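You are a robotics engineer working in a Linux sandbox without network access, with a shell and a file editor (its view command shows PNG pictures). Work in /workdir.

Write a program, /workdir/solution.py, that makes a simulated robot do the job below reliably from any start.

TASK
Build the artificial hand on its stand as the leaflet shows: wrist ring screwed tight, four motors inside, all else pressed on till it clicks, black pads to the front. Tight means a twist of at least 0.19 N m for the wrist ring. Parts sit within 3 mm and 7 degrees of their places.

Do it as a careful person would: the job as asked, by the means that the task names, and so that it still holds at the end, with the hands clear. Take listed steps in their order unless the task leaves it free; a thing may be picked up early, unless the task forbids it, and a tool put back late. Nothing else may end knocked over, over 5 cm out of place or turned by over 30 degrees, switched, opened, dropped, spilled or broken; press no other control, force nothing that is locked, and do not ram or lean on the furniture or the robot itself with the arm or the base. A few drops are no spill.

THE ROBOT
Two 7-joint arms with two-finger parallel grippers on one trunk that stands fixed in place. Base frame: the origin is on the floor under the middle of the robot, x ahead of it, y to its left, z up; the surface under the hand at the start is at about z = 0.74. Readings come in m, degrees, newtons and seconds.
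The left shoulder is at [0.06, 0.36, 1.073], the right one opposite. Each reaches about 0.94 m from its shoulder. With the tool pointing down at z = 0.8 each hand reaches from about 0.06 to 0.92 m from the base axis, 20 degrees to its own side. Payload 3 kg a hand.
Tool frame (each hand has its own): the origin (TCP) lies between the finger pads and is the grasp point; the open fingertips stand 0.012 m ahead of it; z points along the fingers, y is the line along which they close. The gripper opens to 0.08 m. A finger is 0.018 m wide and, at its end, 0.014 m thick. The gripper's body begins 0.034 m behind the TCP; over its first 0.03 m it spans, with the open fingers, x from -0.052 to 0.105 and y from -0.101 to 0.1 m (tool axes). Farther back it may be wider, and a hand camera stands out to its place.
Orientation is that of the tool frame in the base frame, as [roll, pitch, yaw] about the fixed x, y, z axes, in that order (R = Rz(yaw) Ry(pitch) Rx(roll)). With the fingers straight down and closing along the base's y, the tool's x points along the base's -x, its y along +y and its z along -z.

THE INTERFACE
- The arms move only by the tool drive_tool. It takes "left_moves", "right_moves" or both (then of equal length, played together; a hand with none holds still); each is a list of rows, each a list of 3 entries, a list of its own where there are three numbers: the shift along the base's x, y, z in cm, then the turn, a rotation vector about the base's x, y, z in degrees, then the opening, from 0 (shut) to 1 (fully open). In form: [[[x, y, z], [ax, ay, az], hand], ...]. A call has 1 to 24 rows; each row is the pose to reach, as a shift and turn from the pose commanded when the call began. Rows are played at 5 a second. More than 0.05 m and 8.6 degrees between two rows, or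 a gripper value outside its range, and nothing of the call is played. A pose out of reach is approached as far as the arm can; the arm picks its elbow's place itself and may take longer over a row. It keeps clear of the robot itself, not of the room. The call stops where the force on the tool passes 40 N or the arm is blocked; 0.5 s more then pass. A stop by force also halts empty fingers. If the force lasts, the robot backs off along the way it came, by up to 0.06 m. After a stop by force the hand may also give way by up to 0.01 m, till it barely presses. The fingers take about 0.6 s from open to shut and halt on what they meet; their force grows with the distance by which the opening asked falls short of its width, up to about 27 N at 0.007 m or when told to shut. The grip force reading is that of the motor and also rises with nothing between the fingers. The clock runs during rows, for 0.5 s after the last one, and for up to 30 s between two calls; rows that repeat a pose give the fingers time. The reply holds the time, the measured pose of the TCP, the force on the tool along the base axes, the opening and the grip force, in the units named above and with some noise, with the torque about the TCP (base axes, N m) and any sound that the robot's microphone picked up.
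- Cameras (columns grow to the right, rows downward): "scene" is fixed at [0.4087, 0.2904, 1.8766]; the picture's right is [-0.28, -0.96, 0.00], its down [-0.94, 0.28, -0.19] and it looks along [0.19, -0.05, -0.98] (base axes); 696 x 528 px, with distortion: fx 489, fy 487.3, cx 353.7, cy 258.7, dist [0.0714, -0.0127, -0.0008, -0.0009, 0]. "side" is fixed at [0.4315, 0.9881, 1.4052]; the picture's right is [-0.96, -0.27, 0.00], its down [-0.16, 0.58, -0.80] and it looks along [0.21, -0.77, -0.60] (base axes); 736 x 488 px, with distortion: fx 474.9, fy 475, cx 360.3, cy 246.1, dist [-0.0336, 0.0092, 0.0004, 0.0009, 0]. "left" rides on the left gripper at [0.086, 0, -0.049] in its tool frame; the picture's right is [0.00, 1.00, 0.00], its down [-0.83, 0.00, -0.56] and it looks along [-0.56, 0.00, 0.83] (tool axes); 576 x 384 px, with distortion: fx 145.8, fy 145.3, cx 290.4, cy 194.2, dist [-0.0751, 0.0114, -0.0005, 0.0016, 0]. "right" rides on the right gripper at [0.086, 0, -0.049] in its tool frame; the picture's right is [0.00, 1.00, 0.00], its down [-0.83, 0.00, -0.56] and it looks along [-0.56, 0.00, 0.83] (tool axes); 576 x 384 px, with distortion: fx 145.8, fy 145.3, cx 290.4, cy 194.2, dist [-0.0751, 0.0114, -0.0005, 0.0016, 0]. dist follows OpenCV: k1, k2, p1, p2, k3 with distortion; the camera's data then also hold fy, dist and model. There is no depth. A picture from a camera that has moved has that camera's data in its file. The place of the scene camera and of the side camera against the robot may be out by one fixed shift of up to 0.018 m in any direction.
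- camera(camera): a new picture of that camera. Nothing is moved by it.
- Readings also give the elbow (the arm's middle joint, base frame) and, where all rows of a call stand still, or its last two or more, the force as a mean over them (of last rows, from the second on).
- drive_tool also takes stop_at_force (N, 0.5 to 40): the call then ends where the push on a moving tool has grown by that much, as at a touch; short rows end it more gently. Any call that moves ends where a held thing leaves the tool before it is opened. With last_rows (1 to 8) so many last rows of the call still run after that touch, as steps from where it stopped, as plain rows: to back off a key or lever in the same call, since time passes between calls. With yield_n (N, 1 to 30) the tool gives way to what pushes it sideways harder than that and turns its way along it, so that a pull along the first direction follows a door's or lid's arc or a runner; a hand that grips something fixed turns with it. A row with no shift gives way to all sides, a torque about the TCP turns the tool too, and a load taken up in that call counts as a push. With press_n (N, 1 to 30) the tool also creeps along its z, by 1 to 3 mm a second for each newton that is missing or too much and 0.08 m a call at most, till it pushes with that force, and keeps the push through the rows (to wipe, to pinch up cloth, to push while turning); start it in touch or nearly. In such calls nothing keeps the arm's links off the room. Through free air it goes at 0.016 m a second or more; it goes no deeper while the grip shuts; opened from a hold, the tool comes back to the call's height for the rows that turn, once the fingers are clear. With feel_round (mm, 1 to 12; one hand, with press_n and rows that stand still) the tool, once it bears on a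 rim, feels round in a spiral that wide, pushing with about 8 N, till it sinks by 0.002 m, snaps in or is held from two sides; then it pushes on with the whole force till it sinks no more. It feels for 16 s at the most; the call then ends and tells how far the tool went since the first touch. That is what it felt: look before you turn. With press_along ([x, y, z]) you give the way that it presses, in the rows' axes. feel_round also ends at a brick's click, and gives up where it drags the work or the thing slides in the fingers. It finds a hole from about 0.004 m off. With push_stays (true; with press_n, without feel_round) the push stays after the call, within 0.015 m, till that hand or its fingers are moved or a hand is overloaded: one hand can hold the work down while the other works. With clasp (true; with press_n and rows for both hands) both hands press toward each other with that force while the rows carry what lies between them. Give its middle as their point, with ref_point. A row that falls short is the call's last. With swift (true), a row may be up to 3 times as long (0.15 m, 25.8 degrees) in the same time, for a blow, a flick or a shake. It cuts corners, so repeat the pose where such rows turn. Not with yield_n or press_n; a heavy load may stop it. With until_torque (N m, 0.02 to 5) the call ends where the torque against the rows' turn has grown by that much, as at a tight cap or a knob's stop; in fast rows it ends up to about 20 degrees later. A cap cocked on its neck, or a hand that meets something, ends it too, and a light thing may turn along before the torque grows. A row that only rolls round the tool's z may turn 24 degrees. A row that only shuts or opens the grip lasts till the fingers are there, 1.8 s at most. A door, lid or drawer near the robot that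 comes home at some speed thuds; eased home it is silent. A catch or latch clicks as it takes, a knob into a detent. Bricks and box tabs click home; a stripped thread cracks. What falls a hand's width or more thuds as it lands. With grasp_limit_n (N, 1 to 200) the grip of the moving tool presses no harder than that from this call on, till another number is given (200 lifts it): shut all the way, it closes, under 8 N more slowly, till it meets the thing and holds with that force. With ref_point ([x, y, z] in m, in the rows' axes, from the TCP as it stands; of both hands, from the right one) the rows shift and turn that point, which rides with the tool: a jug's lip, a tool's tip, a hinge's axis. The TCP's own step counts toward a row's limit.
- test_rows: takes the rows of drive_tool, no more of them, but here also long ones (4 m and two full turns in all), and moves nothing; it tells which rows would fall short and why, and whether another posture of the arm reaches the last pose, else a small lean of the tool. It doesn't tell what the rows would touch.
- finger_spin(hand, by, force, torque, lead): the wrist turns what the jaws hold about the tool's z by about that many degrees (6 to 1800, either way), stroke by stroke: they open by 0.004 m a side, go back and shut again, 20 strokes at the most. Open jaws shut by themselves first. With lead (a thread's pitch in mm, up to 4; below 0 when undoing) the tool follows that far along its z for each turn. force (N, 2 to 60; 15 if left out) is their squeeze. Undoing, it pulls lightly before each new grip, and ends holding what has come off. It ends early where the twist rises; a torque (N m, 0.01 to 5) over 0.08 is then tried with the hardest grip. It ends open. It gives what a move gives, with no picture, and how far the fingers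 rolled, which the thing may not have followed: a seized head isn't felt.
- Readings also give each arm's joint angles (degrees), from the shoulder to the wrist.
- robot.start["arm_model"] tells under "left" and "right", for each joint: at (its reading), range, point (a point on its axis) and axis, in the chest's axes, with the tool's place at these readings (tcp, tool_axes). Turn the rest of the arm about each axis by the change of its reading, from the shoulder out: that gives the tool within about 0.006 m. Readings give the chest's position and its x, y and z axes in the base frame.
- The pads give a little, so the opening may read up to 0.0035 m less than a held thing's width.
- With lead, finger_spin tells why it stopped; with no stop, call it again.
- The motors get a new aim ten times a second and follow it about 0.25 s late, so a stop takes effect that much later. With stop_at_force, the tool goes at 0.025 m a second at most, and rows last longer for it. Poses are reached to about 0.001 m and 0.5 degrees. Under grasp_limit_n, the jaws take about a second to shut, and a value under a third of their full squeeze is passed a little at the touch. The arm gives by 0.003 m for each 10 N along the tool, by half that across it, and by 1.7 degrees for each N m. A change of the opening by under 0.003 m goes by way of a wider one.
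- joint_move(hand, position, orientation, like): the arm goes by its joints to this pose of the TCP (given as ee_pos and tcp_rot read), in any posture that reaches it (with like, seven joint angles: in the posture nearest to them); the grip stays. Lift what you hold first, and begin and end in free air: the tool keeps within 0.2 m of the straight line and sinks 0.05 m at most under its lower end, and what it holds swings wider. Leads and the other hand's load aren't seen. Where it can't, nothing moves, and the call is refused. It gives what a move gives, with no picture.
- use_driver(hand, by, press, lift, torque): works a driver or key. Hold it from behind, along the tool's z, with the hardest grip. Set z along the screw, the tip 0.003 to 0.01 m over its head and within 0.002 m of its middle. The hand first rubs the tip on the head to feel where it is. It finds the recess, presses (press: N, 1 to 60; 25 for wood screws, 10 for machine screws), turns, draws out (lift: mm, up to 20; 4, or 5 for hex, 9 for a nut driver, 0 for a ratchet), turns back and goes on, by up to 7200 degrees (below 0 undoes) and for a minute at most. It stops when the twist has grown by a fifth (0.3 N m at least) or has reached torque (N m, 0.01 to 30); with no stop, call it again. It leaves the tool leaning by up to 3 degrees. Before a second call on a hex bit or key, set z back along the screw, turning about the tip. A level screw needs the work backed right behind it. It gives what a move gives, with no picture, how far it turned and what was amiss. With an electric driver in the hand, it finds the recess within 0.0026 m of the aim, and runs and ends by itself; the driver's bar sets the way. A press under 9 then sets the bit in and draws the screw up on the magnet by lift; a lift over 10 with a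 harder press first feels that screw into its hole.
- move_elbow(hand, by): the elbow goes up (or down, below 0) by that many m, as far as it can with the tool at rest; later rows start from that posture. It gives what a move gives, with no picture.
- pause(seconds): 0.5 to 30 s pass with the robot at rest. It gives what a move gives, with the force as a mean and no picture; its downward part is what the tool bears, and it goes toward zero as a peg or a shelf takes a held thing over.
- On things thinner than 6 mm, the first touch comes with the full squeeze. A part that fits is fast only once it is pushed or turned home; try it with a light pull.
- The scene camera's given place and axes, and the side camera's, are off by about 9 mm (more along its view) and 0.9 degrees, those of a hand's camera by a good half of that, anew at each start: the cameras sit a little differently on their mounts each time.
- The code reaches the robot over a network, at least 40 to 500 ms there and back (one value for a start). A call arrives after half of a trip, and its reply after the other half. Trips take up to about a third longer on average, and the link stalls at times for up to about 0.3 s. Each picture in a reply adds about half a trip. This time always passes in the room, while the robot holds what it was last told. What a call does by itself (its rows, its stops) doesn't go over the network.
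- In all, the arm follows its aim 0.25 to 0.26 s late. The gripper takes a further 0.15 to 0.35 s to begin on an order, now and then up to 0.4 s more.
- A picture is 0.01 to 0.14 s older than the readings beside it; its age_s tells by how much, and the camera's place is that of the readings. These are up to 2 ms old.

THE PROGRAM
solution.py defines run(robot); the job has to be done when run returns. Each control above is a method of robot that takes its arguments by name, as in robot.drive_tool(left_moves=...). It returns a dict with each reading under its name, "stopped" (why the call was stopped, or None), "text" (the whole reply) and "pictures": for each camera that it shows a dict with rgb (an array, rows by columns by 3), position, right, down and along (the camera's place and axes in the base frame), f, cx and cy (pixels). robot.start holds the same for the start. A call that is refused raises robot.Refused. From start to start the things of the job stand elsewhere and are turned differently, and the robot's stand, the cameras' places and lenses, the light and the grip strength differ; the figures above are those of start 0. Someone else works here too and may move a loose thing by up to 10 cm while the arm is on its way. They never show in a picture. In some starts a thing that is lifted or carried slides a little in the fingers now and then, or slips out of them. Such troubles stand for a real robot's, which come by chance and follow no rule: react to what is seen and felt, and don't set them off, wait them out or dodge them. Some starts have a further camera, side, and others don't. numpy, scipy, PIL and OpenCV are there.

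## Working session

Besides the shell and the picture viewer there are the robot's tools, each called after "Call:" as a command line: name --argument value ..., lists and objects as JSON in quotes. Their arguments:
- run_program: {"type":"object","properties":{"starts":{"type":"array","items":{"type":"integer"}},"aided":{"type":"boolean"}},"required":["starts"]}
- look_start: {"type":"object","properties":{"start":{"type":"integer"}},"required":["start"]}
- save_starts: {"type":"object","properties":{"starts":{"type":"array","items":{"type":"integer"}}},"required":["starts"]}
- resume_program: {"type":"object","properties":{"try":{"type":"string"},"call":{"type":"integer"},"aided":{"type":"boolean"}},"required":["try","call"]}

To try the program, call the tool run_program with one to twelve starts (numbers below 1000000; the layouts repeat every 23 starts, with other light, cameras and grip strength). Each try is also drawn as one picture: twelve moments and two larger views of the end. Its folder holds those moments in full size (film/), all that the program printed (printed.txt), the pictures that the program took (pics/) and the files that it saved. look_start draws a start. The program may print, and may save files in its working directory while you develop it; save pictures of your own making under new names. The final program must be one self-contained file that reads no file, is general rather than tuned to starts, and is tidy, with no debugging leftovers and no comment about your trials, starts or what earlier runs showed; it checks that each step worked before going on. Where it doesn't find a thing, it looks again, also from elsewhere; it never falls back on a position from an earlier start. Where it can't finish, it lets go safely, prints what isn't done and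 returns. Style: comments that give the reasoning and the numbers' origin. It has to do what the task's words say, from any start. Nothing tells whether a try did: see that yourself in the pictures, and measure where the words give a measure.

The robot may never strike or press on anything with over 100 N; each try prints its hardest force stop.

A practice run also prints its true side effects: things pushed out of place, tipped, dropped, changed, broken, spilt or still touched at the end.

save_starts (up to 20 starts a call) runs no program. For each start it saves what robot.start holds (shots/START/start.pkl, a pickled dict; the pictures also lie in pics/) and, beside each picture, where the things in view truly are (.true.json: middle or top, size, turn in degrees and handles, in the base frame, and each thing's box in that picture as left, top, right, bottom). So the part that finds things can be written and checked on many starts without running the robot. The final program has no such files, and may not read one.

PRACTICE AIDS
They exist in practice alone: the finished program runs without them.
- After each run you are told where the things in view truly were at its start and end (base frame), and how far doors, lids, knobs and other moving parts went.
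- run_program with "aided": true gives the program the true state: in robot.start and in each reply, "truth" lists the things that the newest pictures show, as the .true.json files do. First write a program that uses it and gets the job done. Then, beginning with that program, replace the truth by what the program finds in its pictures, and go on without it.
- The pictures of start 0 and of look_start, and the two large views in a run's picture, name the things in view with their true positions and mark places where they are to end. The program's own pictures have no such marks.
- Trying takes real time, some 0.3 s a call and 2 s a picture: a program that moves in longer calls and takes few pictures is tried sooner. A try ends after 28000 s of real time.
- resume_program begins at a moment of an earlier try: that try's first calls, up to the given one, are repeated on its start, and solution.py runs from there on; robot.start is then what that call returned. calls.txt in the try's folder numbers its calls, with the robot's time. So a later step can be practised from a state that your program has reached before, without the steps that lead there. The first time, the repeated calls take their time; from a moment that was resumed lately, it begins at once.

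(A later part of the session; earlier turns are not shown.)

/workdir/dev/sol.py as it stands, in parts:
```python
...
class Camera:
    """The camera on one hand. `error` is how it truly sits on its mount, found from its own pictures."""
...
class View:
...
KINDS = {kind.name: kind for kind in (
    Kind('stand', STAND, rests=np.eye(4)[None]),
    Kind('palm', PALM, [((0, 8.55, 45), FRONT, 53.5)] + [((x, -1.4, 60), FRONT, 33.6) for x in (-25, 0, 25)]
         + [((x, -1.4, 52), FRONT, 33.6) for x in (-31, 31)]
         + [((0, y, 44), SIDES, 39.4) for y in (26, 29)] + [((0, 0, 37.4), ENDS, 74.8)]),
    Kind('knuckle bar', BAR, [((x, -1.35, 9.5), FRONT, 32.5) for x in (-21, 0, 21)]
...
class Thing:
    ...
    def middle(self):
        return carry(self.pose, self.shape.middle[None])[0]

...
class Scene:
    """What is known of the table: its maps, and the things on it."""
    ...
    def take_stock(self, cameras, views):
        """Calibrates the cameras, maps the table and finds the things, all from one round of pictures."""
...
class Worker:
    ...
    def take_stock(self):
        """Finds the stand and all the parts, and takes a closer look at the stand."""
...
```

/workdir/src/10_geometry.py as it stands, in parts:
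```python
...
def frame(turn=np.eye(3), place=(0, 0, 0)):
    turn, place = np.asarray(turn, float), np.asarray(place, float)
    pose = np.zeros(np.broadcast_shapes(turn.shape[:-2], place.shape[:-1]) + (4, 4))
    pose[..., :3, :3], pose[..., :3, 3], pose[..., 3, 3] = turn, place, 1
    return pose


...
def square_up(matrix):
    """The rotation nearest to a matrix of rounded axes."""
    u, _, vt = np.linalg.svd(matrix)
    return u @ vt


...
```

View /workdir/v/tt118.png

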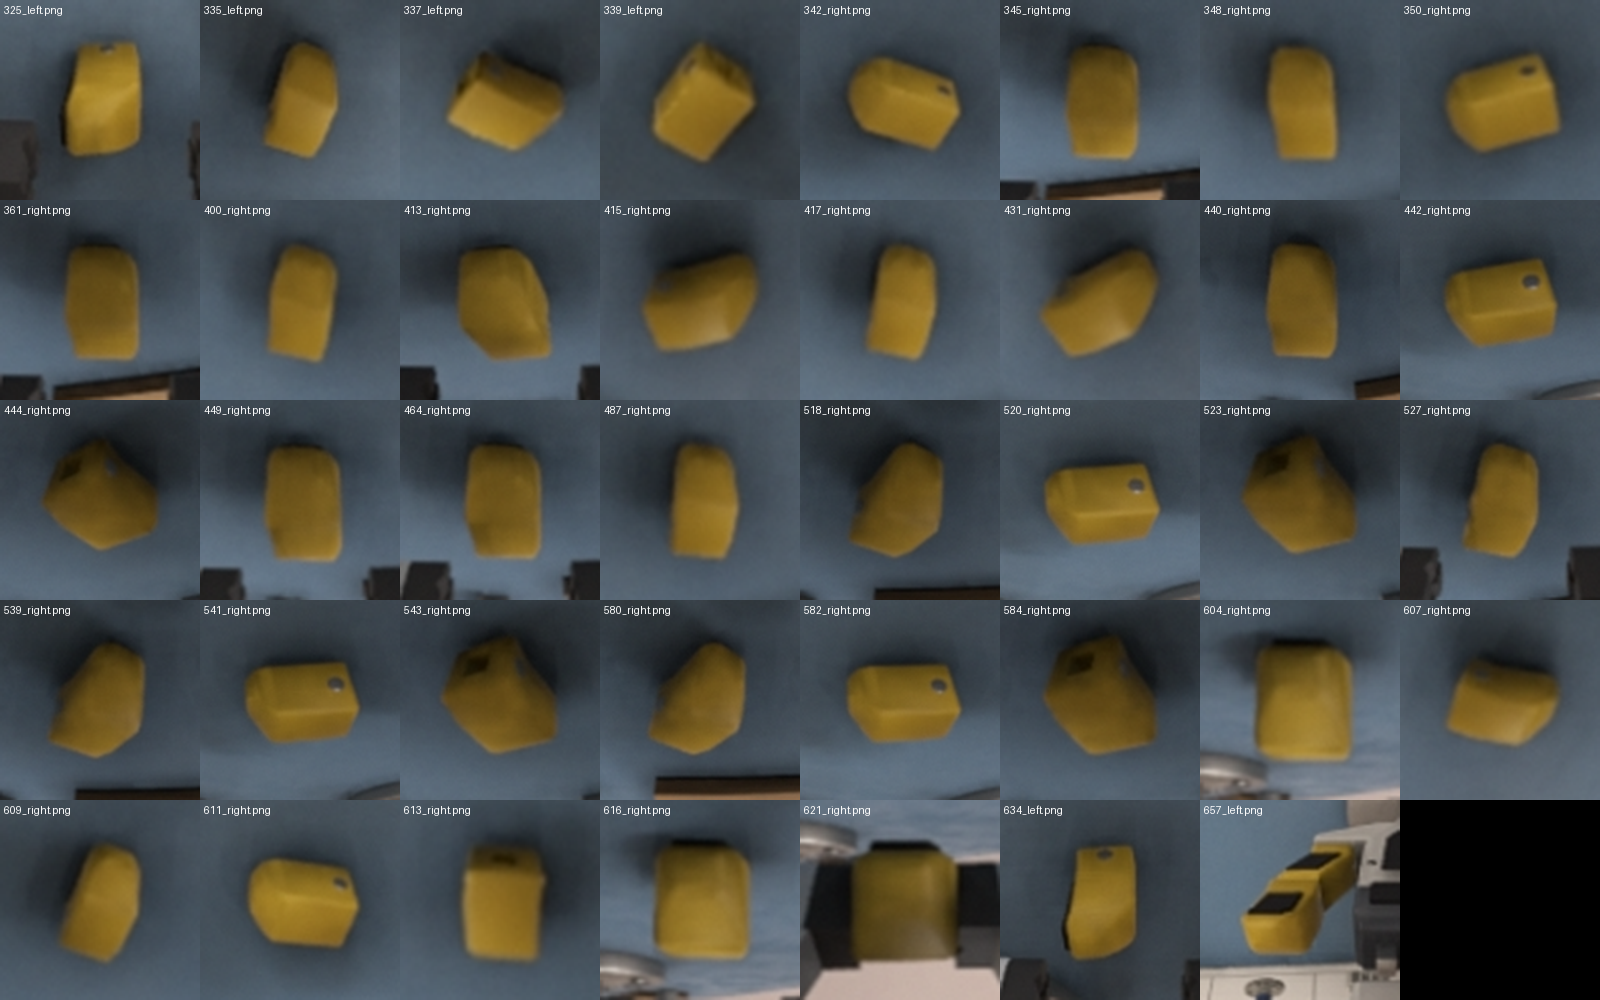

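```bash
cd /workdir; cat src/50_finding.py src/55_scene.py
```

```text
# ------------------------------------------------------------------------------------------
# Finding things by their colours
# ------------------------------------------------------------------------------------------

# Mean and spread of (lightness, warmth, greenness), all counted from the table's colour in the same
# camera, which takes out the light and the colour cast. The spreads are two to three standard deviations.
COLOURS = {
    'table': ((0, 0.01, 0), (0.7, 0.11, 0.08)),
    'wood': ((0, 0.87, 0.03), (0.8, 0.22, 0.08)),
    'white': ((0.3, 0.39, -0.02), (0.7, 0.16, 0.1)),
    'steel': ((0.2, 0.4, -0.02), (0.85, 0.17, 0.1)),
    'dark': ((-0.6, 0.26, -0.03), (0.65, 0.12, 0.1)),
    'black': ((-1.25, 0.34, -0.03), (0.85, 0.35, 0.2)),
    'mirror': ((-0.5, 0.3, 0), (0.9, 0.7, 0.2)),
    'blue': ((-0.5, -1.15, 0.02), (1.2, 0.75, 0.25)),
    'yellow': ((-0.2, 1.45, 0.38), (1.0, 0.75, 0.25)),
    'gold': ((-0.3, 1.6, 0.33), (1.0, 0.85, 0.25)),
    'orange': ((-0.2, 1.6, -0.02), (1.0, 0.6, 0.15)),
    'any': ((0, 0, 0), (99, 99, 99))}
SIGHT = 0.36  # beyond this a finger link is under 8 pixels wide

ORIGIN = np.array([0.2, -0.8])  # the maps cover what the arms can reach, and a margin
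EXTENT = np.array([1.0, 1.8])
CELL = 2 * MM
FLAT = np.full(np.rint(EXTENT / CELL).astype(int), TABLE, np.float32)  # heights of a bare table


def colour_features(rgb):
    red, green, blue = np.moveaxis(np.log(rgb.astype(np.float32) + 8), -1, 0)
    return np.stack([(red + green + blue) / 3, red - blue, green - (red + blue) / 2], -1)


def grid(cell, height):
    x, y = (np.arange(cell / 2, size, cell) + start for start, size in zip(ORIGIN, EXTENT))
    return np.stack(np.meshgrid(x, y, [height], indexing='ij'), -1)[:, :, 0]


def look_up(chart, points):
    """The values of a map under points; beyond the map, those of its border."""
    scale = np.float32(chart.shape[0] / EXTENT[0])
    i, j = (np.clip(((points[..., k] - np.float32(ORIGIN[k])) * scale).astype(np.int32), 0, chart.shape[k] - 1) for k in (0, 1))
    return chart[i, j]


def room_around(mask):
    """For each cell of a map, the distance to the nearest one outside the mask."""
    return cv2.distanceTransform(mask.astype(np.uint8), cv2.DIST_L2, 5) * (EXTENT[0] / mask.shape[0])


def learn_table_colour(camera, views):
    """The bare table fills most of what lies right under the camera over the work area."""
    cells = grid(5 * CELL, TABLE).reshape(-1, 3)
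    cells = cells[(cells[:, 0] > 0.55) & (cells[:, 0] < 0.88)]
    colours = []
    for view in views:
        index, span, seen = view.locate(cells)
        colours.append(colour_features(view.rgb.reshape(-1, 3)[index[seen & (span < 0.28)]]))
    colours = np.vstack(colours)
    camera.table_colour = np.median(colours[colours[:, 1] < np.percentile(colours[:, 1], 70)], 0)


class Evidence:
    """One picture sorted by colour, with how well each pixel is accounted for so far (0 to 1)."""

    def __init__(self, view):
        self.view = view
        features = colour_features(cv2.GaussianBlur(view.rgb.astype(np.float32), (3, 3), 0.6))
        features = (features - view.camera.table_colour).reshape(-1, 3).T.astype(np.float32)
        self.fits = np.empty((len(COLOURS), features.shape[1]), np.float16)
        for k, (mean, spread) in enumerate(COLOURS.values()):
            self.fits[k] = np.exp(-0.5 * sum(((f - m) / s) ** 2 for f, m, s in zip(features, mean, spread)) ** 2)
        mirror = list(COLOURS).index('mirror')  # a motor's can also takes on the colours around it
        self.fits[mirror] = np.maximum(self.fits[mirror], np.maximum(self.fit('table'), self.fit('wood')))
        self.depth = view.camera.hand_depth(view.width).ravel().copy()
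        self.background = self.known = None

    def fit(self, material):
        return self.fits[list(COLOURS).index(material)]

    def set_background(self, beyond):
        """Table and racks account for their own colours; what lies beyond the table top may have any."""
        pose = self.view.pose.astype(np.float32)
        rays = self.view.camera.rays.reshape(-1, 3) @ pose[:3, :3].T
        ground = pose[:3, 3] + rays * ((TABLE - pose[2, 3]) / np.minimum(rays[:, 2:], -1e-3))
        self.background = np.maximum(np.maximum(self.fit('table'), self.fit('wood')),
                                     np.where(look_up(beyond, ground), 0.8, 0.35)).astype(np.float32)
        self.known = self.background.copy()

    def account_for(self, thing):
        camera = inverse(thing.pose) @ self.view.pose
        middle = carry(inverse(camera), thing.shape.middle[None])[0]
        rays, span = self.view.camera.rays.reshape(-1, 3), np.linalg.norm(middle)
        cone = np.sqrt(1 - (thing.shape.radius / span) ** 2) if span > thing.shape.radius else -1
        near = np.flatnonzero(rays @ unit(middle).astype(np.float32) > cone)
        if len(near):
            piece, depth = thing.shape.cast(camera[:3, 3], rays[near] @ camera[:3, :3].T)
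            front = depth < self.depth[near]
            near, colour = near[front], colour_numbers(thing.shape.materials[:-1])[piece[front]]
            self.depth[near] = depth[front]
            self.known[near] = np.maximum(self.fits[colour, near], self.background[near])

    def gain(self, kind, poses, thinning=1, afresh=False):
        """For each pose of a part: the pixels that it accounts for better than before, and all that it covers."""
        points, normals, materials = (column[::thinning] for column in kind.skin)
        poses, eye = poses.astype(np.float32), self.view.pose[:3, 3].astype(np.float32)
        points = carry(poses, points.astype(np.float32))
        index, span, seen = self.view.locate(points, self.depth)
        facing = ((eye - points) * (normals.astype(np.float32) @ np.swapaxes(poses[:, :3, :3], 1, 2))).sum(-1)
        counted = (materials != 'any') & ~(afresh & (materials == 'black'))  # a glossy pad can pass for bare table
        area = seen * counted * np.maximum(facing, 0) / (span * (span ** 2 + 0.1 ** 2))
        area *= thinning * (kind.spacing * self.view.camera.matrix[0, 0]) ** 2
        better = self.fits[colour_numbers(materials), index] - (self.background if afresh else self.known)[index]
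        return np.array([(area * better).sum(1), area @ np.where(materials == 'mirror', 0.2, 1)])


def colour_numbers(materials):
    return np.array([list(COLOURS).index(material) for material in materials])


def chart_bare_table(evidence):
    """Maps of the cells in which some picture shows the bare table, and of those that any picture shows."""
    cells = grid(CELL, TABLE)
    bare, shown = np.zeros((2,) + cells.shape[:2])
    for item in evidence:
        window = np.ix_(*(np.abs(line - at) < SIGHT for line, at in zip((cells[:, 0, 0], cells[0, :, 1]), item.view.pose[:2, 3])))
        index, span, seen = item.view.locate(cells[window], item.depth)
        weight = (seen & (span < 1.3 * SIGHT)) / span ** 2
        bare[window] += weight * (item.fit('table')[index] > 0.5)
        shown[window] += weight
    return bare > 0.2 * shown + 1e-6, shown > 0


def nearest(evidence, point, count):
    """The pictures that show a point from nearest by."""
    ranked = []
    for k, item in enumerate(evidence):
        _, span, seen = item.view.locate(point + 12 * MM * np.r_[np.eye(3), -np.eye(3)])
        if seen.sum() >= 2 and span.mean() < SIGHT + 0.06:
            ranked.append((span.mean() / np.sqrt(seen.mean()), k))
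    return [evidence[k] for _, k in sorted(ranked)[:count]]


def likely_spots(evidence, kind, area, count, heights=(8, 18, 30, 42)):
    """Where the pictures agree that something of a part's colour is, of which nothing is known yet."""
    cell, charts = 2 * CELL, []
    inside = look_up(area, grid(cell, TABLE))
    for height in heights:
        points = grid(cell, TABLE + height * MM)[inside]
        total, weights = np.zeros((2, len(points)))
        for item in evidence:
            near = np.flatnonzero(np.abs(points[:, 1] - item.view.pose[1, 3]) < SIGHT)
            index, span, seen = item.view.locate(points[near], item.depth)
            weight = (seen & (span < SIGHT + 0.06)) / (span ** 2 + 0.1 ** 2)
            fit = item.fit(kind.colour)[index]
            if 'black' in kind.shape.materials:
                fit = np.maximum(fit, 0.6 * item.fit('black')[index])
            total[near] += weight * (fit - item.known[index])
            weights[near] += weight
        chart = np.zeros(inside.shape)
        chart[inside] = np.maximum(total / (weights + 20), 0)  # 20 is the weight of one picture from 0.2 m
        charts.append(ndimage.gaussian_filter(chart, kind.shape.radius / 6 / cell))
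    best, spots = np.max(charts, 0), grid(cell, TABLE)
    spots[..., 2] += np.take(heights, np.argmax(charts, 0)) * MM
    peaks = (best == ndimage.maximum_filter(best, 2 * int(kind.shape.radius / 2 / cell) + 1)) & (best > 0.04)
    return spots[peaks][np.argsort(-best[peaks])[:count]]


SUPPORTS = (0, 11 * MM)  # the table; a rack or the stand's plate


def resting_near(evidence, kind, spot, thorough):
    """Tries a part near a spot in all its resting poses and headings, from coarse to fine steps.

    Gives the best pose, and the best in another way of resting if that comes close. Colours alone may
    mislead, as in a shadow; a thorough search also gives other headings and more of the runners-up.
    """
    def poses_of(trials):
        x, y, heading, support, rest = trials.T
        return frame(place=np.c_[x, y, TABLE + support]) @ about('z', heading) @ kind.rests[rest.astype(int)]

    def ranked(trials, thinning):
        poses = poses_of(trials)
        gains = sum(item.gain(kind, poses, thinning)[0] for item in evidence)
        return trials[np.argsort(-gains)], -np.sort(-gains)

    def refined(trials):
        for level, kept in ((2, 5), (4, 2), (8, 1)):
            around = np.array(list(itertools.product(*[(-1, 0, 1)] * 3, [0], [0]))) * [step, step, turn, 0, 0] / level
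            trials, gains = ranked((trials[:kept, None] + around).reshape(-1, 5), 2 if level == 2 else 1)
        return gains[0], poses_of(trials[:1])[0]

    step, turn = kind.shape.radius / 4, 30
    steps = step * np.array([(i, j) for i in range(-2, 3) for j in range(-2, 3) if i * i + j * j <= 5])
    rests = range(len(kind.rests) - (kind.name == 'wrist ring'))  # no picture tells whether it is upside down
    trials = np.array([(*(spot[:2] + aside), heading, support, rest) for aside in steps for heading in range(0, 360, turn)
                       for support in SUPPORTS for rest in rests])
    trials, gains = ranked(ranked(trials, 8)[0][:300], 2)
    if gains[0] <= 0:
        return []
    labels, tried, kept, share = np.c_[trials[:, 2] // 90 * thorough, trials[:, 3:]], *((14, 10, 0.6) if thorough else (3, 2, 0.85))
    ways = list(dict.fromkeys(map(tuple, labels)))
    ways = ways[:tried] + [way for way in ways[tried:] if way[2] == 0 and not thorough]  # standing upright is always tried
    results = sorted((refined(trials[(labels == way).all(1)]) for way in ways), key=lambda result: -result[0])
    return [pose for gain, pose in results[:kept] if gain > share * results[0][0]]


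def leaning_near(evidence, kind, spot):
    """The same for a part that has fallen and may lie at any slant: of many random poses, the best are improved in ever smaller steps.

    The first round finds the part's middle, which leaves the second one more trials for its slant.
    """
    def rated(turns, middles, thinning):
        poses = frame(turns, middles) @ shift(*-kind.shape.middle)
        poses[..., 2, 3] = np.maximum(poses[..., 2, 3], TABLE - (poses[..., 2, :3] @ kind.shape.corners.T).min(-1))
        return poses, sum(item.gain(kind, poses.reshape(-1, 4, 4), thinning)[0] for item in evidence).reshape(poses.shape[:-2])

    random, radius, results = np.random.default_rng(0), kind.shape.radius, []
    for spread in (radius / 3, radius / 10):
        poses, gains = rated(Rotation.random(6000, random_state=random).as_matrix(), random.normal(spot, spread, (6000, 3)), 8)
        poses = poses[np.argsort(-gains)]
        for size, kept in zip(np.geomspace(0.25, 0.03, 9), (60, 40, 25, 15, 10, 8, 6, 5, 5)):
            turns, shifts = random.normal(0, size, (2, kept, 40, 3)) * (np.arange(40) > 0)[:, None]
            poses, gains = rated(rotation(turns) @ poses[:kept, None, :3, :3],
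                                 carry(poses[:kept], kind.shape.middle[None]) + shifts * radius / 2, 4 if kept > 10 else 1)
            poses = poses[np.arange(kept), gains.argmax(1)][np.argsort(-gains.max(1))]
        if gains.max() <= 0:
            break
        spot, results = Thing(kind, poses[0]).middle, results + list(poses)
    return results


def lay_flat(kind, pose):
    """The pose tipped onto the nearest face on which the part can rest, and by how many degrees."""
    downs = (kind.twins[:, None, :3, :3] @ -kind.rests[None, :, 2, :3, None]).reshape(-1, 3) @ pose[:3, :3].T
    down = downs[downs[:, 2].argmin()]
    angle = np.arccos(np.clip(-down[2], -1, 1))
    middle = carry(pose, kind.shape.middle[None])[0]
    return moved_about(pose, middle, np.r_[0, 0, 0, angle * unit(np.cross(down, [0, 0, -1]))]), np.degrees(angle)


def settle(thing, others):
    """Fits a thing to its pictures. Unless it clearly leans, it rests on a face, which pins its tilt and height.

    Returns the share of its outline that the pictures bear out, less a fifth if it leans.
    """
    free, free_support = fit_outline(thing.shape, thing.pose, thing.views, others, spread=(6, 6, 3, 4, 4, 15))
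    thing.pose, lean = lay_flat(thing.kind, free)
    on_table = thing.foot < TABLE + 1.1 * MM
    thing.pose = raised(thing.pose, (TABLE - thing.foot) * on_table)
    thing.pose, support = fit_outline(thing.shape, thing.pose, thing.views, others, reaches=(2, 1.5),
                                      spread=(3, 3, 0 if on_table else 3, 0, 0, 10))
    # A lean that moves the part's ends by less than 3.5 mm can't be told from an error of the cameras.
    if lean > max(4, np.degrees(3.5 * MM / thing.shape.radius)) and support < 0.8 * free_support:
        thing.pose, support = free, 0.8 * free_support
    return support


def refit(item, kind, poses, others, **options):
    """Fits a part to one picture from several first guesses, of which the first is the likeliest.

    Edges and colours count alike. Returns the best pose, and the share of its outline that is borne out.
    """
    poses, supports = map(np.array, zip(*(fit_outline(kind.shape, pose, [item.view], others, **options) for pose in poses)))
    gains, areas = item.gain(kind, poses)
    best = (supports + gains / (areas.max() + 20) + 0.08 * (np.arange(len(poses)) == 0)).argmax()
    return poses[best], supports[best]


SURE = 0.23  # the merit of a guess that needs no second look


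class Guess(Thing):
    """A thing as some pictures suggest it."""

    def __init__(self, kind, pose, evidence, others):
        super().__init__(kind, pose, [item.view for item in evidence])
        self.evidence, self.challenged = evidence, False
        self.support = settle(self, others)

    def merit(self):
        """Joins what speaks for it: the edges along its outline, and the pixels that it accounts for.

        Real parts come to 0.2 and more. A white part on the steel plate has only its edges.
        """
        gain, area = np.array([item.gain(self.kind, self.pose[None])[:, 0] for item in self.evidence]).T
        if self.support < 0.27 or (gain / (area + 40)).min() < -0.3:
            return 0
        return self.support * (gain.sum() / (area.sum() + 20) + 0.3) * (1 if self.upright else 0.93)


def look_alikes(thing, kind):
    """The poses in which a part of some kind could be mistaken for a thing: turned by quarters or end for end."""
    if kind.holds and kind.twins is not ANY_TURN and abs(kind.shape.radius / thing.shape.radius - 1) < 0.3:
        for flip, turn in itertools.product((0, 180), range(0, 360, 90)):
            pose = thing.pose @ shift(*thing.shape.middle) @ about('x', flip) @ about('z', turn) @ shift(*-kind.shape.middle)
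            pose, lean = lay_flat(kind, pose)
            if lean < 20 and (kind is not thing.kind or flip or turn):
                yield raised(pose, thing.foot - Thing(kind, pose).foot)


def places_to_try(evidence, kind, known, area, count, fallen):
    """Rounds of spots, each with the search that is to be made there; the quickest and likeliest first."""
    quick, thorough = (functools.partial(resting_near, thorough=flag) for flag in (False, True))
    yield [(spot, quick) for spot in likely_spots(evidence, kind, area, count)]
    spots = likely_spots(evidence, kind, area, count)
    yield [(spot, thorough if rank < 2 else quick) for rank, spot in enumerate(spots)] + [(spot, leaning_near) for spot in spots[:2 * fallen]]
    for stand in (thing for thing in known if thing.kind.name == 'stand'):
        if fallen:  # on top of the hand, which grows to 240 mm
            over = np.linalg.norm(grid(CELL, TABLE) - stand.pose[:3, 3], axis=-1) < 0.08
            yield [(spot, leaning_near) for spot in likely_spots(evidence, kind, over, 2, range(54, 240, 8))]
        if kind.colour == 'white':  # on the stand's plate, colour may tell too little
            yield [(spot, quick) for spot in (stand.pose @ about('z', np.arange(0, 360, 30)) @ offset(40, 0, 25))[:, :3, 3]]


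def find_things(evidence, wanted, known, area, fallen):
    """Finds up to `wanted[kind]` more things of each of some kinds that have the same colour, and may have `fallen`.

    Each spot is tried as every kind. The best guess is taken once it has stood up to its rivals,
    and then hides what lies behind it from the other guesses.
    """
    found, kinds = [], list(wanted)

    def lacking(kind):
        return wanted[kind] - sum(thing.kind is kind for thing in found)

    for places in places_to_try(evidence, kinds[0], known, area, sum(wanted.values()) + 3, fallen):
        guesses = [Guess(kind, pose, near, known + found) for spot, search in places if (near := nearest(evidence, spot, 7))
                   for kind in filter(lacking, kinds) for pose in search(near, kind, spot)]
        while True:
            guesses = [guess for guess in guesses if guess.merit() > 0.12 and possible(guess, known + found)]
            best = max((guess for guess in guesses if lacking(guess.kind)), key=Guess.merit, default=None)
            if best is None:
                break
            if not best.challenged:
                poses = [(kind, pose) for kind in kinds for pose in look_alikes(best, kind)]
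                poses += [(best.kind, pose) for pose in leaning_near(best.evidence, best.kind, best.middle)] if fallen else []
                rivals = [Guess(kind, pose, best.evidence, known + found) for kind, pose in poses]
                for guess in rivals + [best]:
                    guess.challenged = True
                guesses += rivals
                continue
            guesses.remove(best)
            merit = best.merit()
            if merit > 0.19:
                unlike = [(guess.merit(), guess.kind) for guess in guesses if overlap(guess, best) and (
                    guess.kind is not best.kind or angle_between(guess.pose, best.pose @ best.kind.twins).min() > 20)]
                # If it looks more like a kind of which all are known, one of those may be the mistake.
                for thing in known + found:
                    thing.doubtful |= any(kind is thing.kind is not best.kind and other > 1.1 * merit for other, kind in unlike)
                found.append(Thing(best.kind, best.pose, best.views))
                found[-1].doubtful = merit < max([SURE] + [1.15 * other for other, _ in unlike])
                for item in evidence:
                    item.account_for(best)
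        if not any(map(lacking, kinds)):
            break
    return found


def intrusion(a, b):
    """How deep one thing reaches into another; below 0 if they are apart."""
    return b.shape.depth_inside(carry(inverse(b.pose) @ a.pose, np.vstack([a.kind.skin[0], a.shape.middle]))).max()


def overlap(a, b):
    return intrusion(a, b) > 3 * MM


def displaces(a, b):
    """Whether a is a large part that has fallen where b stood, and must have pushed it away."""
    return b.loose and a.kind.name in ('palm', 'knuckle bar') and a.shape.radius > 1.4 * b.shape.radius and overlap(a, b)


def possible(guess, things):
    """Whether a part can be there: it runs through nothing, and higher than a rack it must rest on something.

    The palm's shape has no holes, so a motor that isn't lying flat may reach into it.
    """
    def gives_way(thing):
        return displaces(guess, thing) or (guess.kind.name, thing.kind.name) == ('motor', 'palm') and abs(guess.pose[2, 2]) > 0.4

    return (all(gives_way(thing) for thing in things if overlap(guess, thing))
            and (guess.foot < TABLE + 0.025 or any(intrusion(guess, thing) > -4 * MM for thing in things)))
def find_leaflet(points, bare):
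    """The leaflet is the one tall thing: a leaning plane full of features, over a strip that hides the table."""
    points = points[(points[:, 2] > TABLE + 0.03) & (look_up(room_around(~bare), points) < 0.12)]
    best, random = [], np.random.default_rng(0)
    for _ in range(600 * (len(points) >= 3)):
        a, b, c = random.choice(points, 3, replace=False)
        normal = unit(np.cross(b - a, c - a))
        on_plane = points[np.abs((points - a) @ normal) < 4 * MM]
        if 0.25 < abs(normal[2]) < 0.75 and len(on_plane) > len(best):
            best = on_plane
    if len(best) < 20:
        raise Trouble('the leaflet was not found')
    middle = np.median(best, 0)
    normal = np.linalg.svd(best - best.mean(0))[2][2]
    normal *= np.sign(normal[2])
    lean = normal[2] / np.hypot(*normal[:2])  # how far it goes back for each metre of height
    pose = shift(*best.mean(0)[:2], TABLE) @ about('z', np.degrees(np.arctan2(-normal[1], -normal[0])))
    pose = pose @ shift(-lean * (best[:, 2].mean() - TABLE), 0, 0)
    along = carry(inverse(pose), middle[None])[0, 1] + np.arange(0, 0.45, CELL)[:, None] * [-1, 1]
    ends = [line[np.argmax(look_up(bare, carry(pose, np.c_[0 * line + 0.012, line, 0 * line])) | (line == line[-1]))]
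            for line in along.T]
    height = 300  # mm; its top is out of the hand cameras' sight, and the scene camera shows it lower
    corners = [(x, y / MM + np.sign(y) * 4, z) for y in ends for x, z in ((-3, 0), (lean * height - 3, height), (250, 0))]
    return Thing(Kind('leaflet', Shape([('any', corners)]), rests=np.eye(4)[None]), pose)


@functools.lru_cache(maxsize=100)
def relief(shape, pose_bytes, side):
    """The window of the map that a thing fills, in cells of 1 mm, and the heights of its top (side 1) or underside (-1)."""
    pose = np.frombuffer(pose_bytes).reshape(4, 4)
    corners = (carry(pose, shape.corners)[:, :2] - ORIGIN) / MM
    first, last = np.clip([corners.min(0), corners.max(0) + 1], [[0], [1]], [EXTENT / MM - 1, EXTENT / MM]).astype(int)
    x, y = np.meshgrid(*(start + (np.arange(a, b) + 0.5) * MM for start, a, b in zip(ORIGIN, first, last)), indexing='ij')
    far = 100 * side  # rays from this far are as good as parallel
    eye, ground = (carry(inverse(pose), points) for points in (
        np.array([[x.mean(), y.mean(), TABLE + far]]), np.stack([x, y, 0 * x + TABLE], -1).reshape(-1, 3)))
    heights = TABLE + far * (1 - shape.cast(eye[0], ground - eye)[1])
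    return (slice(first[0], last[0]), slice(first[1], last[1])), heights.reshape(x.shape)


def height_map(floor, things, side=1):
    heights = cv2.resize(floor, None, fx=CELL / MM, fy=CELL / MM, interpolation=cv2.INTER_NEAREST)
    for thing in things:
        window, face = relief(thing.shape, thing.pose.tobytes(), side)
        heights[window] = side * np.maximum(side * heights[window], side * face)
    return heights


class Scene:
    """What is known of the table: its maps, and the things on it."""

    def __init__(self):
        self.things = []
        self.suspected = []  # where a part that slipped out may have landed, and where the hand has met something
        self.handled = False  # whether the hands have been at the parts, so that one may have fallen
        self.floor = FLAT
        self.beyond = self.top = None  # maps of what lies beyond the table's top, and of that top

    def of_kind(self, name):
        return [thing for thing in self.things if thing.kind.name == name]

    @property
    def loose(self):
        return [thing for thing in self.things if thing.loose]

    def others(self, thing):
        return [other for other in self.things if other is not thing]

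    def missing(self):
        lacking = {kind: kind.count - len(self.of_kind(name)) for name, kind in KINDS.items()}
        return {kind: count for kind, count in lacking.items() if count}

    def evidence(self, views, left_out=None):
        items = [Evidence(view) for view in views]
        for item in items:
            item.set_background(self.beyond)
            for thing in self.others(left_out):
                item.account_for(thing)
        return items

    def take_stock(self, cameras, views):
        """Calibrates the cameras, maps the table and finds the things, all from one round of pictures."""
        points = calibrate_on_features(cameras, views)
        for camera in cameras:
            learn_table_colour(camera, [view for view in views if view.camera is camera])
        bare = chart_bare_table([Evidence(view) for view in views])[0]
        # Where a disc wider than the stand fits without showing the table, there is floor or furniture.
        self.beyond = room_around(room_around(~bare) <= 0.066) < 0.07
        self.things = [find_leaflet(points, bare)]
        self.search(views)
        self.calibrate(cameras)
        # Telling a part's front from its back takes the finer calibration, so the parts are found anew.
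        self.things = [thing for thing in self.things if not thing.kind.holds]
        self.chart_floor(self.search(views))

    def calibrate(self, cameras):
        things = [thing for thing in self.things if thing.views]
        calibrate_on_things(cameras, things)
        for thing in things:
            settle(thing, self.others(thing))

    def chart_floor(self, evidence):
        """Maps the low clutter. Racks are 12 mm high, and their pegs 21 mm."""
        bare, shown = chart_bare_table(evidence)
        apart = room_around(height_map(FLAT, self.things)[::2, ::2] < TABLE + MM) > 4 * MM
        shown &= apart
        bare = bare[tuple(ndimage.distance_transform_edt(~shown, return_distances=False, return_indices=True))]
        bare = room_around(room_around(~bare) <= 6 * MM) > 6 * MM  # thinner marks are shadows
        labels = ndimage.label(bare)[0]
        table = cv2.convexHull(np.argwhere(labels == np.bincount(labels[labels > 0]).argmax())[:, ::-1].astype(np.int32))
        self.top = cv2.fillConvexPoly(np.zeros(bare.shape, np.uint8), table, 1).astype(bool)
        labels = ndimage.label(~bare & (room_around(self.top) > 8 * MM))[0]
        # A patch at the foot of a part is its shadow, unless it is half as large as a rack (80 square cm).
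        shadows = (np.bincount(labels.ravel()) * CELL ** 2 < 40e-4) & np.isin(np.arange(labels.max() + 1), labels[~apart])
        clutter = (labels > 0) & ~shadows[labels]
        self.floor = (FLAT + 12 * MM * clutter + 9 * MM * (room_around(clutter) > 15 * MM)).astype(np.float32)

    def search(self, views):
        """Looks in fresh pictures for whatever is missing; large things first, as they could hold small ones."""
        evidence = self.evidence(views)
        guesses = [Guess(thing.kind, thing.pose, near, self.things) for thing in self.suspected
                   if thing.kind in self.missing() and (near := nearest(evidence, thing.middle, 7))]
        best = max(guesses, key=Guess.merit, default=None)
        if best and best.merit() > SURE:
            self.things.append(Thing(best.kind, best.pose, best.views))
            return self.search(views)
        for _, kinds in itertools.groupby(KINDS.values(), lambda kind: kind.colour):
            wanted = {kind: self.missing().get(kind, 0) for kind in kinds}
            if any(wanted.values()):
                found = find_things(evidence, wanted, self.things, ~self.beyond, self.handled)
                kept = [thing for thing in self.things if not any(displaces(other, thing) for other in found)]
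                displaced, self.things = len(kept) < len(self.things), kept + found
                if displaced:
                    return self.search(views)
        self.suspected = [thing for thing in self.suspected if thing.kind is UNKNOWN or thing.kind in self.missing()]
        return evidence

    def face_stand(self, stand):
        """The stand is round but for its peg and its label, so its front is where the label's outline fits."""
        poses = stand.pose @ about('z', np.arange(0, 360, 4))
        stand.pose = max((fit_outline(Shape([LABEL]), pose, stand.views, self.things, (0,) * 6, (2,)) for pose in poses),
                         key=lambda result: result[1])[0]
        stand.doubtful = False
        settle(stand, self.others(stand))

    def drop_moved(self, views):
        """Forgets the loose parts in whose place a picture shows the bare table, and returns them."""
        evidence, moved = self.evidence(views), []
        for thing in self.loose:
            results = [item.gain(thing.kind, thing.pose[None], afresh=True)[:, 0] for item in evidence]
            if any(gain / (area + 40) < -0.35 for gain, area in results):
                self.things.remove(thing)
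                moved.append(thing)
        return moved
```

```bash
cd /workdir; sed -n 1,140p src/40_views.py; sed -n 138,160p src/30_shapes.py; cat runs/053_start118/pics/444_right.json; cat dev/data.py | head -60; nproc
```

```text
# ------------------------------------------------------------------------------------------
# Pictures of the hand cameras, and the fit of a shape's outline to their edges
# ------------------------------------------------------------------------------------------

class Camera:
    """The camera on one hand. `error` is how it truly sits on its mount, found from its own pictures."""

    def __init__(self, arm):
        self.arm = arm
        picture = arm.link.robot.start['pictures'][arm.side]
        self.size = np.array(picture['rgb'].shape[1::-1])
        self.matrix = np.array([[picture['f'], 0, picture['cx']], [0, picture['fy'], picture['cy']], [0, 0, 1]])
        self.distortion = np.array(picture['dist'], float)
        self.error = np.eye(4)
        self.mounts = []
        self.table_colour = None
        self.hand_depths = {}
        columns, rows = np.meshgrid(*map(np.arange, self.size))
        self.rays = self.directions(np.stack([columns, rows], -1)).astype(np.float32)

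    def directions(self, pixels):
        flat = cv2.undistortPointsIter(pixels.reshape(-1, 1, 2).astype(float), self.matrix, self.distortion,
                                       None, None, (cv2.TERM_CRITERIA_COUNT, 20, 0))[:, 0]
        return unit(np.c_[flat, np.ones(len(flat))]).reshape(pixels.shape[:-1] + (3,))

    def project(self, points):
        """Pixels of points in the camera's frame. Points behind it land far outside the picture."""
        depth = np.maximum(points[..., 2], 1 * MM)
        x, y = points[..., 0] / depth, points[..., 1] / depth
        k1, k2, p1, p2, k3 = self.distortion.tolist()
        (fx, _, cx), (_, fy, cy), _ = self.matrix.tolist()
        r2 = np.minimum(x * x + y * y, 25)
        scale = 1 + r2 * (k1 + r2 * (k2 + r2 * k3))
        return np.stack([fx * (x * scale + 2 * p1 * x * y + p2 * (r2 + 2 * x * x)) + cx,
                         fy * (y * scale + 2 * p2 * x * y + p1 * (r2 + 2 * y * y)) + cy], -1)

    @property
    def mount(self):
        """The camera's stated pose in the tool frame, averaged over the rounded readings."""
        mean = np.mean(self.mounts, 0)
        return frame(square_up(mean[:3, :3]), mean[:3, 3])

    def hand_depth(self, width):
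        """For each pixel, the distance to the hand itself; endless where the view is free."""
        key = round(width / MM)
        if key not in self.hand_depths:
            hand, pose = Shape(finger_pieces(key * MM) + HAND_PIECES[:1]), self.mount @ self.error
            rays = self.rays[::2, ::2] @ pose[:3, :3].T
            depth = hand.cast(pose[:3, 3], rays.reshape(-1, 3))[1].reshape(rays.shape[:2])
            depth = ndimage.minimum_filter(depth, 5)  # a margin for the blur and the model's roughness
            self.hand_depths[key] = cv2.resize(depth, tuple(self.size), interpolation=cv2.INTER_NEAREST)
        return self.hand_depths[key]

    def shoot(self):
        picture = self.arm.link.call('camera', camera=self.arm.side)['pictures'][self.arm.side]
        view = View(self, picture)
        self.mounts.append(inverse(self.arm.pose) @ view.stated)
        return view


class View:
    def __init__(self, camera, picture):
        self.camera, self.rgb, self.width = camera, picture['rgb'], camera.arm.width
        axes = np.array([picture['right'], picture['down'], picture['along']]).T
        self.stated = frame(square_up(axes), picture['position'])

    @property
    def pose(self):
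        return self.stated @ self.camera.error

    @property
    def tool(self):
        return self.stated @ inverse(self.camera.mount)

    def locate(self, points, depth=None):
        """Where points of the base frame show: flat pixel index, distance, and whether they are in sight."""
        pose = self.pose.astype(np.float32)
        local = (points.astype(np.float32) - pose[:3, 3]) @ pose[:3, :3]
        pixels = np.rint(self.camera.project(local)).astype(int)
        column, row = pixels[..., 0], pixels[..., 1]
        width, height = self.camera.size
        inside = (column > 2) & (row > 2) & (column < width - 3) & (row < height - 3)
        index = np.where(inside, row * width + column, 0)
        span = np.sqrt((local * local).sum(-1))
        if depth is None:
            depth = self.camera.hand_depth(self.width)
        return index, span, inside & (span < depth.ravel()[index] + 3 * MM)


def edge_offsets(view, pixels, normals, reach, inner, outer):
    """Looks across each outline point for the nearest strong edge: its offset in pixels and a weight."""
    steps = np.arange(-reach - 1, reach + 1.01, 0.5)
    profile = 0
    for aside in (-0.6, 0.6):
        at = (pixels + aside * normals[:, ::-1] * [1, -1])[:, None] + steps[:, None] * normals[:, None]
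        profile = profile + cv2.remap(view.rgb, *at.astype(np.float32).transpose(2, 0, 1), cv2.INTER_CUBIC) / 2
    change, steps = profile[:, 2:] - profile[:, :-2], steps[1:-1]
    light = change.mean(-1)
    hue = np.linalg.norm(change - light[..., None], axis=-1)
    # Next to a black piece only an edge that is dark on that side counts.
    light = np.where((inner == 'black')[:, None], np.maximum(light, 0), light)
    light = np.where((outer == 'black')[:, None], np.minimum(light, 0), light)
    strength = np.hypot(light, 2 * hue)
    peak = (strength[:, 1:-1] >= strength[:, :-2]) & (strength[:, 1:-1] > strength[:, 2:])
    merit = peak * np.sqrt(strength[:, 1:-1]) * np.exp(-0.5 * (steps[1:-1] / (0.7 * reach)) ** 2)
    k, i = merit.argmax(1) + 1, np.arange(len(pixels))
    before, top, after = strength[i, k - 1], strength[i, k], strength[i, k + 1]
    offsets = steps[k] + np.clip(0.25 * (before - after) / np.minimum(before - 2 * top + after, -1e-6), -0.5, 0.5)
    return offsets, peak.any(1) * top ** 2 / (top ** 2 + 10 ** 2)  # the grain is a few grey levels


def measure_outline(shape, pose, view, reach, others=()):
    """Compares the outline of a shape with a picture. `others` are things that may hide it.

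    Gives the outline points (base frame), how fast their offsets change as they move, the
    offsets in pixels and their weights.
    """
    camera, eye = view.camera, view.pose[:3, 3]
    own_eye = carry(inverse(pose), eye[None])[0]
    step = 2 * np.linalg.norm(own_eye - shape.middle) / camera.matrix[0, 0]
    points, outward, inner, outer = shape.outline(own_eye, max(step, shape.radius / 25))
    sunk = (inner == 'mirror') & (points[:, 2] < 11 * MM)  # a motor's foot may be hidden in a rack
    points, outward = carry(pose, points), outward @ pose[:3, :3].T
    seen = view.locate(points)[2] & ~sunk
    sight = unit(carry(pose, shape.middle[None])[0] - eye)
    for other in others:
        if np.linalg.norm(np.cross(other.middle - eye, sight)) < shape.radius + other.shape.radius:
            seen &= ~other.hides(eye, points)
    if not seen.any():
        return np.zeros((0, 3)), np.zeros((0, 3)), np.zeros(0), np.zeros(0)
    points, outward = points[seen], outward[seen]
    probes = camera.project(carry(inverse(view.pose), points[:, None] + 1e-5 * np.eye(4, 3)))
    pixels, rates = probes[:, 3], (probes[:, :3] - probes[:, 3:]) / 1e-5
    along = (np.cross(outward, points - eye)[..., None] * rates).sum(1)
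    normals = unit(along[:, ::-1] * [1, -1])
    rates = (rates * normals[:, None]).sum(2)
    sign = np.sign((rates * outward).sum(1))[:, None]
    return (points, sign * rates) + edge_offsets(view, pixels, sign * normals, reach, inner[seen], outer[seen])


THUMB_LINK = Shape([
    ('yellow', rect(0, 8.8, 8.8, 1.5) + block(1.5, 11, 10.3, 10.3, 2.5)),
    ('yellow', rect(11, 10.3, 10.3, 2.5) + rect(32, 10.2, 10.3, 2.5, 11) + rect(33.5, 8.7, 8.8, 1.5, 11)),
    peg(33.5, 43.8, 12), ('black', rect(13.9, 7.1, 1.5, 0, 1.3, -9.9) + rect(27.6, 7.1, 1.5, 0, 9.4, -9.9))])
THUMB_TIP = Shape([
    ('yellow', block(0, 9, 10, 10, 2)),
    ('yellow', rect(9, 10, 10, 2) + rect(23.7, 10, 9.75, 2, y=-1.25) + rect(31.2, 10, 9.7, 2, y=-4.5)
     + rect(34.2, 9.5, 5.9, 2, y=-7.6) + rect(35.8, 8, 2.4, 1, y=-8.4)),
    ('black', rect(14.3, 7, 1.5, y=-10.6) + rect(32.1, 7, 1.5, y=-12.8))])
LINK = Shape([
    ('white', rect(0, 7.5, 7.5, 1.5) + block(1.5, 37, 9, 9, 2.5) + rect(40, 7.5, 7.5, 1.5)),
    peg(40, 50), ('black', block(14, 34, 6, 1.8, y=-8.8))])
TIP = Shape([
    ('white', block(0, 10.7, 8.7, 8.5, 2)),
    ('white', rect(10.7, 8.7, 8.5, 2) + rect(26.3, 8.7, 8.5, 2, y=-1.2) + rect(33.5, 8.6, 7.7, 2, y=-3.9)
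     + rect(40.8, 6.8, 6.6, 2, y=-6.4) + rect(43.6, 4.3, 3.2, 1, y=-8)),
    ('black', rect(14.3, 5.3, 1.5, y=-8.9) + rect(40.3, 5.3, 1.5, y=-13.2))])


def finger_pieces(opening):
    """Both fingers in the tool frame: they reach 12 mm past the TCP and widen towards the gripper's body."""
    pieces = []
    for side in (-1, 1):
{"position": [0.7017, 0.0451, 0.8164], "right": [0.8679, 0.4966, -0.0016], "down": [0.411, -0.7165, 0.5636], "along": [0.2787, -0.4899, -0.826], "f": 145.8, "cx": 290.4, "cy": 194.2, "fy": 145.3, "dist": [-0.0751, 0.0114, -0.0005, 0.0016, 0], "model": "radial", "age_s": 0.021}import sys,glob,pickle; sys.path.insert(0,'/workdir/dev')
import numpy as np, cv2
from sheet import sheet
def log(path):
    out=[]
    with open(path if path.endswith('.pkl') else path+'/log.pkl','rb') as f:
        while True:
            try:
                out.append(pickle.load(f))
                for p in (out[-1][2].get('pictures') or {}).values():
                    if p['rgb'].ndim<3: p['rgb']=cv2.imdecode(p['rgb'],1)
            except (EOFError,pickle.UnpicklingError): return out
import sol, time
from sol import *
np.set_printoptions(precision=4,suppress=True,linewidth=200)
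RUNS={int(p.split('start')[-1]):p for p in sorted(glob.glob('/workdir/runs/01[789]_start*'))}
class Replay:
    class Refused(Exception): pass
    def __init__(s,L): s.L=L; s.start=L[0][2]; s.i=1
    def camera(s,camera): return s.L[s.i][2]
def survey(st):
    L=log(RUNS[st]); R=Replay(L); link=Link(R); arms={s:Arm(link,s) for s in('left','right')}; cams={s:Camera(a) for s,a in arms.items()}; V=[]; truth=None
    for i,(n,k,r) in enumerate(L):
        if 'left_ee_pos' in r: link.readings=r
        if n=='camera' and k['camera'] in cams: R.i=i; V.append(cams[k['camera']].shoot())
        if n=='camera' and k['camera']=='scene': truth=r['truth']
    return link,arms,cams,V,truth
def vec(M): return np.round(np.r_[M[:3,3]*1e3,np.degrees(rotation_vector(M[:3,:3]))],2)
SH={'finger motor':MOTOR,'wrist ring':RING,'hand palm':PALM,'knuckle bar':BAR,'finger link':LINK,'fingertip':TIP,'thumb link':THUMB_LINK}
def calibrated(st):
    link,arms,cams,V,truth=survey(st); c=pickle.load(open('/workdir/dev/cal.pkl','rb'))[st]
    for cam,e in zip(cams.values(),c['err']): cam.error=e
    return link,arms,cams,V,truth,c
def scatter(sets,xr,yr,size=480,tag=''):
    im=np.full((size,size,3),255,np.uint8)
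    for x in np.linspace(*xr,8)[1:-1]: u=int((x-xr[0])/(xr[1]-xr[0])*size); im[:,u]=225; cv2.putText(im,'%.2f'%x,(u-14,size-4),0,0.35,(0,0,0),1)
    for y in np.linspace(*yr,8)[1:-1]: v=int((yr[1]-y)/(yr[1]-yr[0])*size); im[v]=225; cv2.putText(im,'%.2f'%y,(2,v),0,0.35,(0,0,0),1)
    for x,y,c in sets:
        u=((x-xr[0])/(xr[1]-xr[0])*size).astype(int); v=((yr[1]-y)/(yr[1]-yr[0])*size).astype(int); ok=(u>=0)&(v>=0)&(u<size)&(v<size); im[v[ok],u[ok]]=c
    cv2.putText(im,tag,(50,14),0,0.5,(0,0,0),1); return im
def overlay(view,items,centre=None,size=200,radius=None,dots=True):
    "items: (shape,pose)"
    sh,P=items[0] if items else (None,None); c=carry(P,sh.middle[None])[0] if centre is None else np.array(centre); r=radius or sh.radius*1.25
    eye=view.pose[:3,3]; z=unit(c-eye); x=unit(np.cross(z,[0,0,1.]) if abs(z[2])<0.995 else -view.pose[:3,0]); y=np.cross(z,x); g=np.linspace(-r,r,size)
    X=c+g[None,:,None]*x+g[:,None,None]*y; uv=view.camera.project(carry(inverse(view.pose),X)).astype(np.float32)
    im=cv2.remap(view.rgb,uv[...,0],uv[...,1],cv2.INTER_CUBIC); im=np.clip(255*(im/255.)**0.7,0,255).astype(np.uint8)
    for sh,P in items if dots else ():
        pts=carry(P,sh.outline(carry(inverse(P),eye[None])[0],r/22)[0]); d=pts-eye; q=eye+d*(np.linalg.norm(c-eye)/(d@z))[:,None]-c
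        for u,v in zip((q@x/r+1)*(size-1)/2,(q@y/r+1)*(size-1)/2): cv2.circle(im,(int(u*8),int(v*8)),5,(0,255,0),-1,cv2.LINE_AA,3)
    return im
2
```

```bash
cd /workdir/dev; cat > pics_replay.py <<'E'
"views rebuilt from a final run's saved pictures"
from data import *
import json, types
from PIL import Image
def load(f):
    j=json.load(open(f[:-4]+'.json')); j['rgb']=np.array(Image.open(f).convert('RGB')); return j
def rebuild(run):
    start={'pictures':{s:load(f'{run}/pics/000_{s}.png') for s in('left','right')}}
    mount=frame(square_up(np.array([[0,1,0],[-0.829,0,-0.559],[-0.559,0,0.829]]).T),[0.086,0,-0.049])
    cams={}
    for s in start['pictures']:
        arm=types.SimpleNamespace(side=s,width=0.08,link=types.SimpleNamespace(robot=types.SimpleNamespace(start=start)))
        cams[s]=Camera(arm); cams[s].mounts.append(mount)
    V={}
    for f in sorted(glob.glob(run+'/pics/*left.png')+glob.glob(run+'/pics/*right.png')):
        n=int(f.split('/')[-1][:3]); s=f[:-4].split('_')[-1]
        if n: V[n]=View(cams[s],load(f))
    return cams,V
if __name__=='__main__':
    cams,V=rebuild('/workdir/runs/053_start118')
    ks=sorted(V); sc=Scene(); t=time.time()
    sc.take_stock(list(cams.values()),[V[k] for k in ks[:23]])
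    print(time.time()-t,ks[:30],[(x.kind.name,x.middle.round(3)) for x in sc.things])
    pickle.dump(dict(err={s:c.error for s,c in cams.items()},col={s:c.table_colour for s,c in cams.items()},maps=(sc.beyond,sc.top,sc.floor),
        things=[(x.kind.name,x.pose) for x in sc.things if x.kind.name!='leaflet']),open('s118.pkl','wb'))
    for name in('thumb tip','fingertip','thumb link','finger link'):
        print(name,np.round(-KINDS[name].rests[:,2,:3],2).tolist())
E
OMP_NUM_THREADS=1 python pics_replay.py
```

```text
51.720869302749634 [4, 6, 9, 11, 14, 16, 19, 21, 24, 29, 32, 34, 37, 39, 42, 44, 47, 49, 52, 54, 57, 59, 62, 65, 67, 70, 72, 76, 92, 94] [('leaflet', array([1.037, 0.068, 0.89 ])), ('stand', array([0.76 , 0.16 , 0.777])), ('palm', array([0.816, 0.223, 0.777])), ('knuckle bar', array([0.643, 0.134, 0.758])), ('wrist ring', array([0.706, 0.317, 0.75 ])), ('battery', array([0.816, 0.048, 0.763])), ('thumb link', array([0.698, 0.653, 0.762])), ('thumb tip', array([ 0.866, -0.013,  0.758])), ('motor', array([0.715, 0.387, 0.757])), ('motor', array([0.765, 0.482, 0.759])), ('motor', array([0.766, 0.528, 0.759])), ('motor', array([0.766, 0.574, 0.758])), ('finger link', array([0.703, 0.528, 0.765])), ('finger link', array([0.77 , 0.646, 0.75 ])), ('finger link', array([0.631, 0.318, 0.765])), ('fingertip', array([ 0.756, -0.184,  0.762])), ('fingertip', array([ 0.846, -0.113,  0.762])), ('fingertip', array([ 0.703, -0.299,  0.762])), ('fingertip', array([0.634, 0.025, 0.762])), ('finger link', array([0.928, 0.318, 0.765]))]
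thumb tip [[-0.0, -0.0, -1.0], [1.0, -0.0, -0.0], [-1.0, -0.0, -0.0], [-0.0, -0.99, -0.12], [-0.0, 0.99, 0.1]]
fingertip [[-0.0, -0.0, -1.0], [1.0, -0.0, -0.0], [-1.0, -0.0, -0.0], [-0.0, -0.99, -0.15], [-0.0, 1.0, 0.08]]
thumb link [[-0.0, -0.0, -1.0], [-0.88, -0.0, 0.47], [-0.0, 1.0, -0.0], [0.94, -0.0, -0.34], [-0.0, -1.0, -0.0]]
finger link [[-0.0, -0.0, -1.0], [1.0, -0.0, -0.0], [-1.0, -0.0, -0.0], [-0.0, 1.0, -0.0], [-0.0, -1.0, -0.0], [-0.0, -0.0, 1.0]]
```

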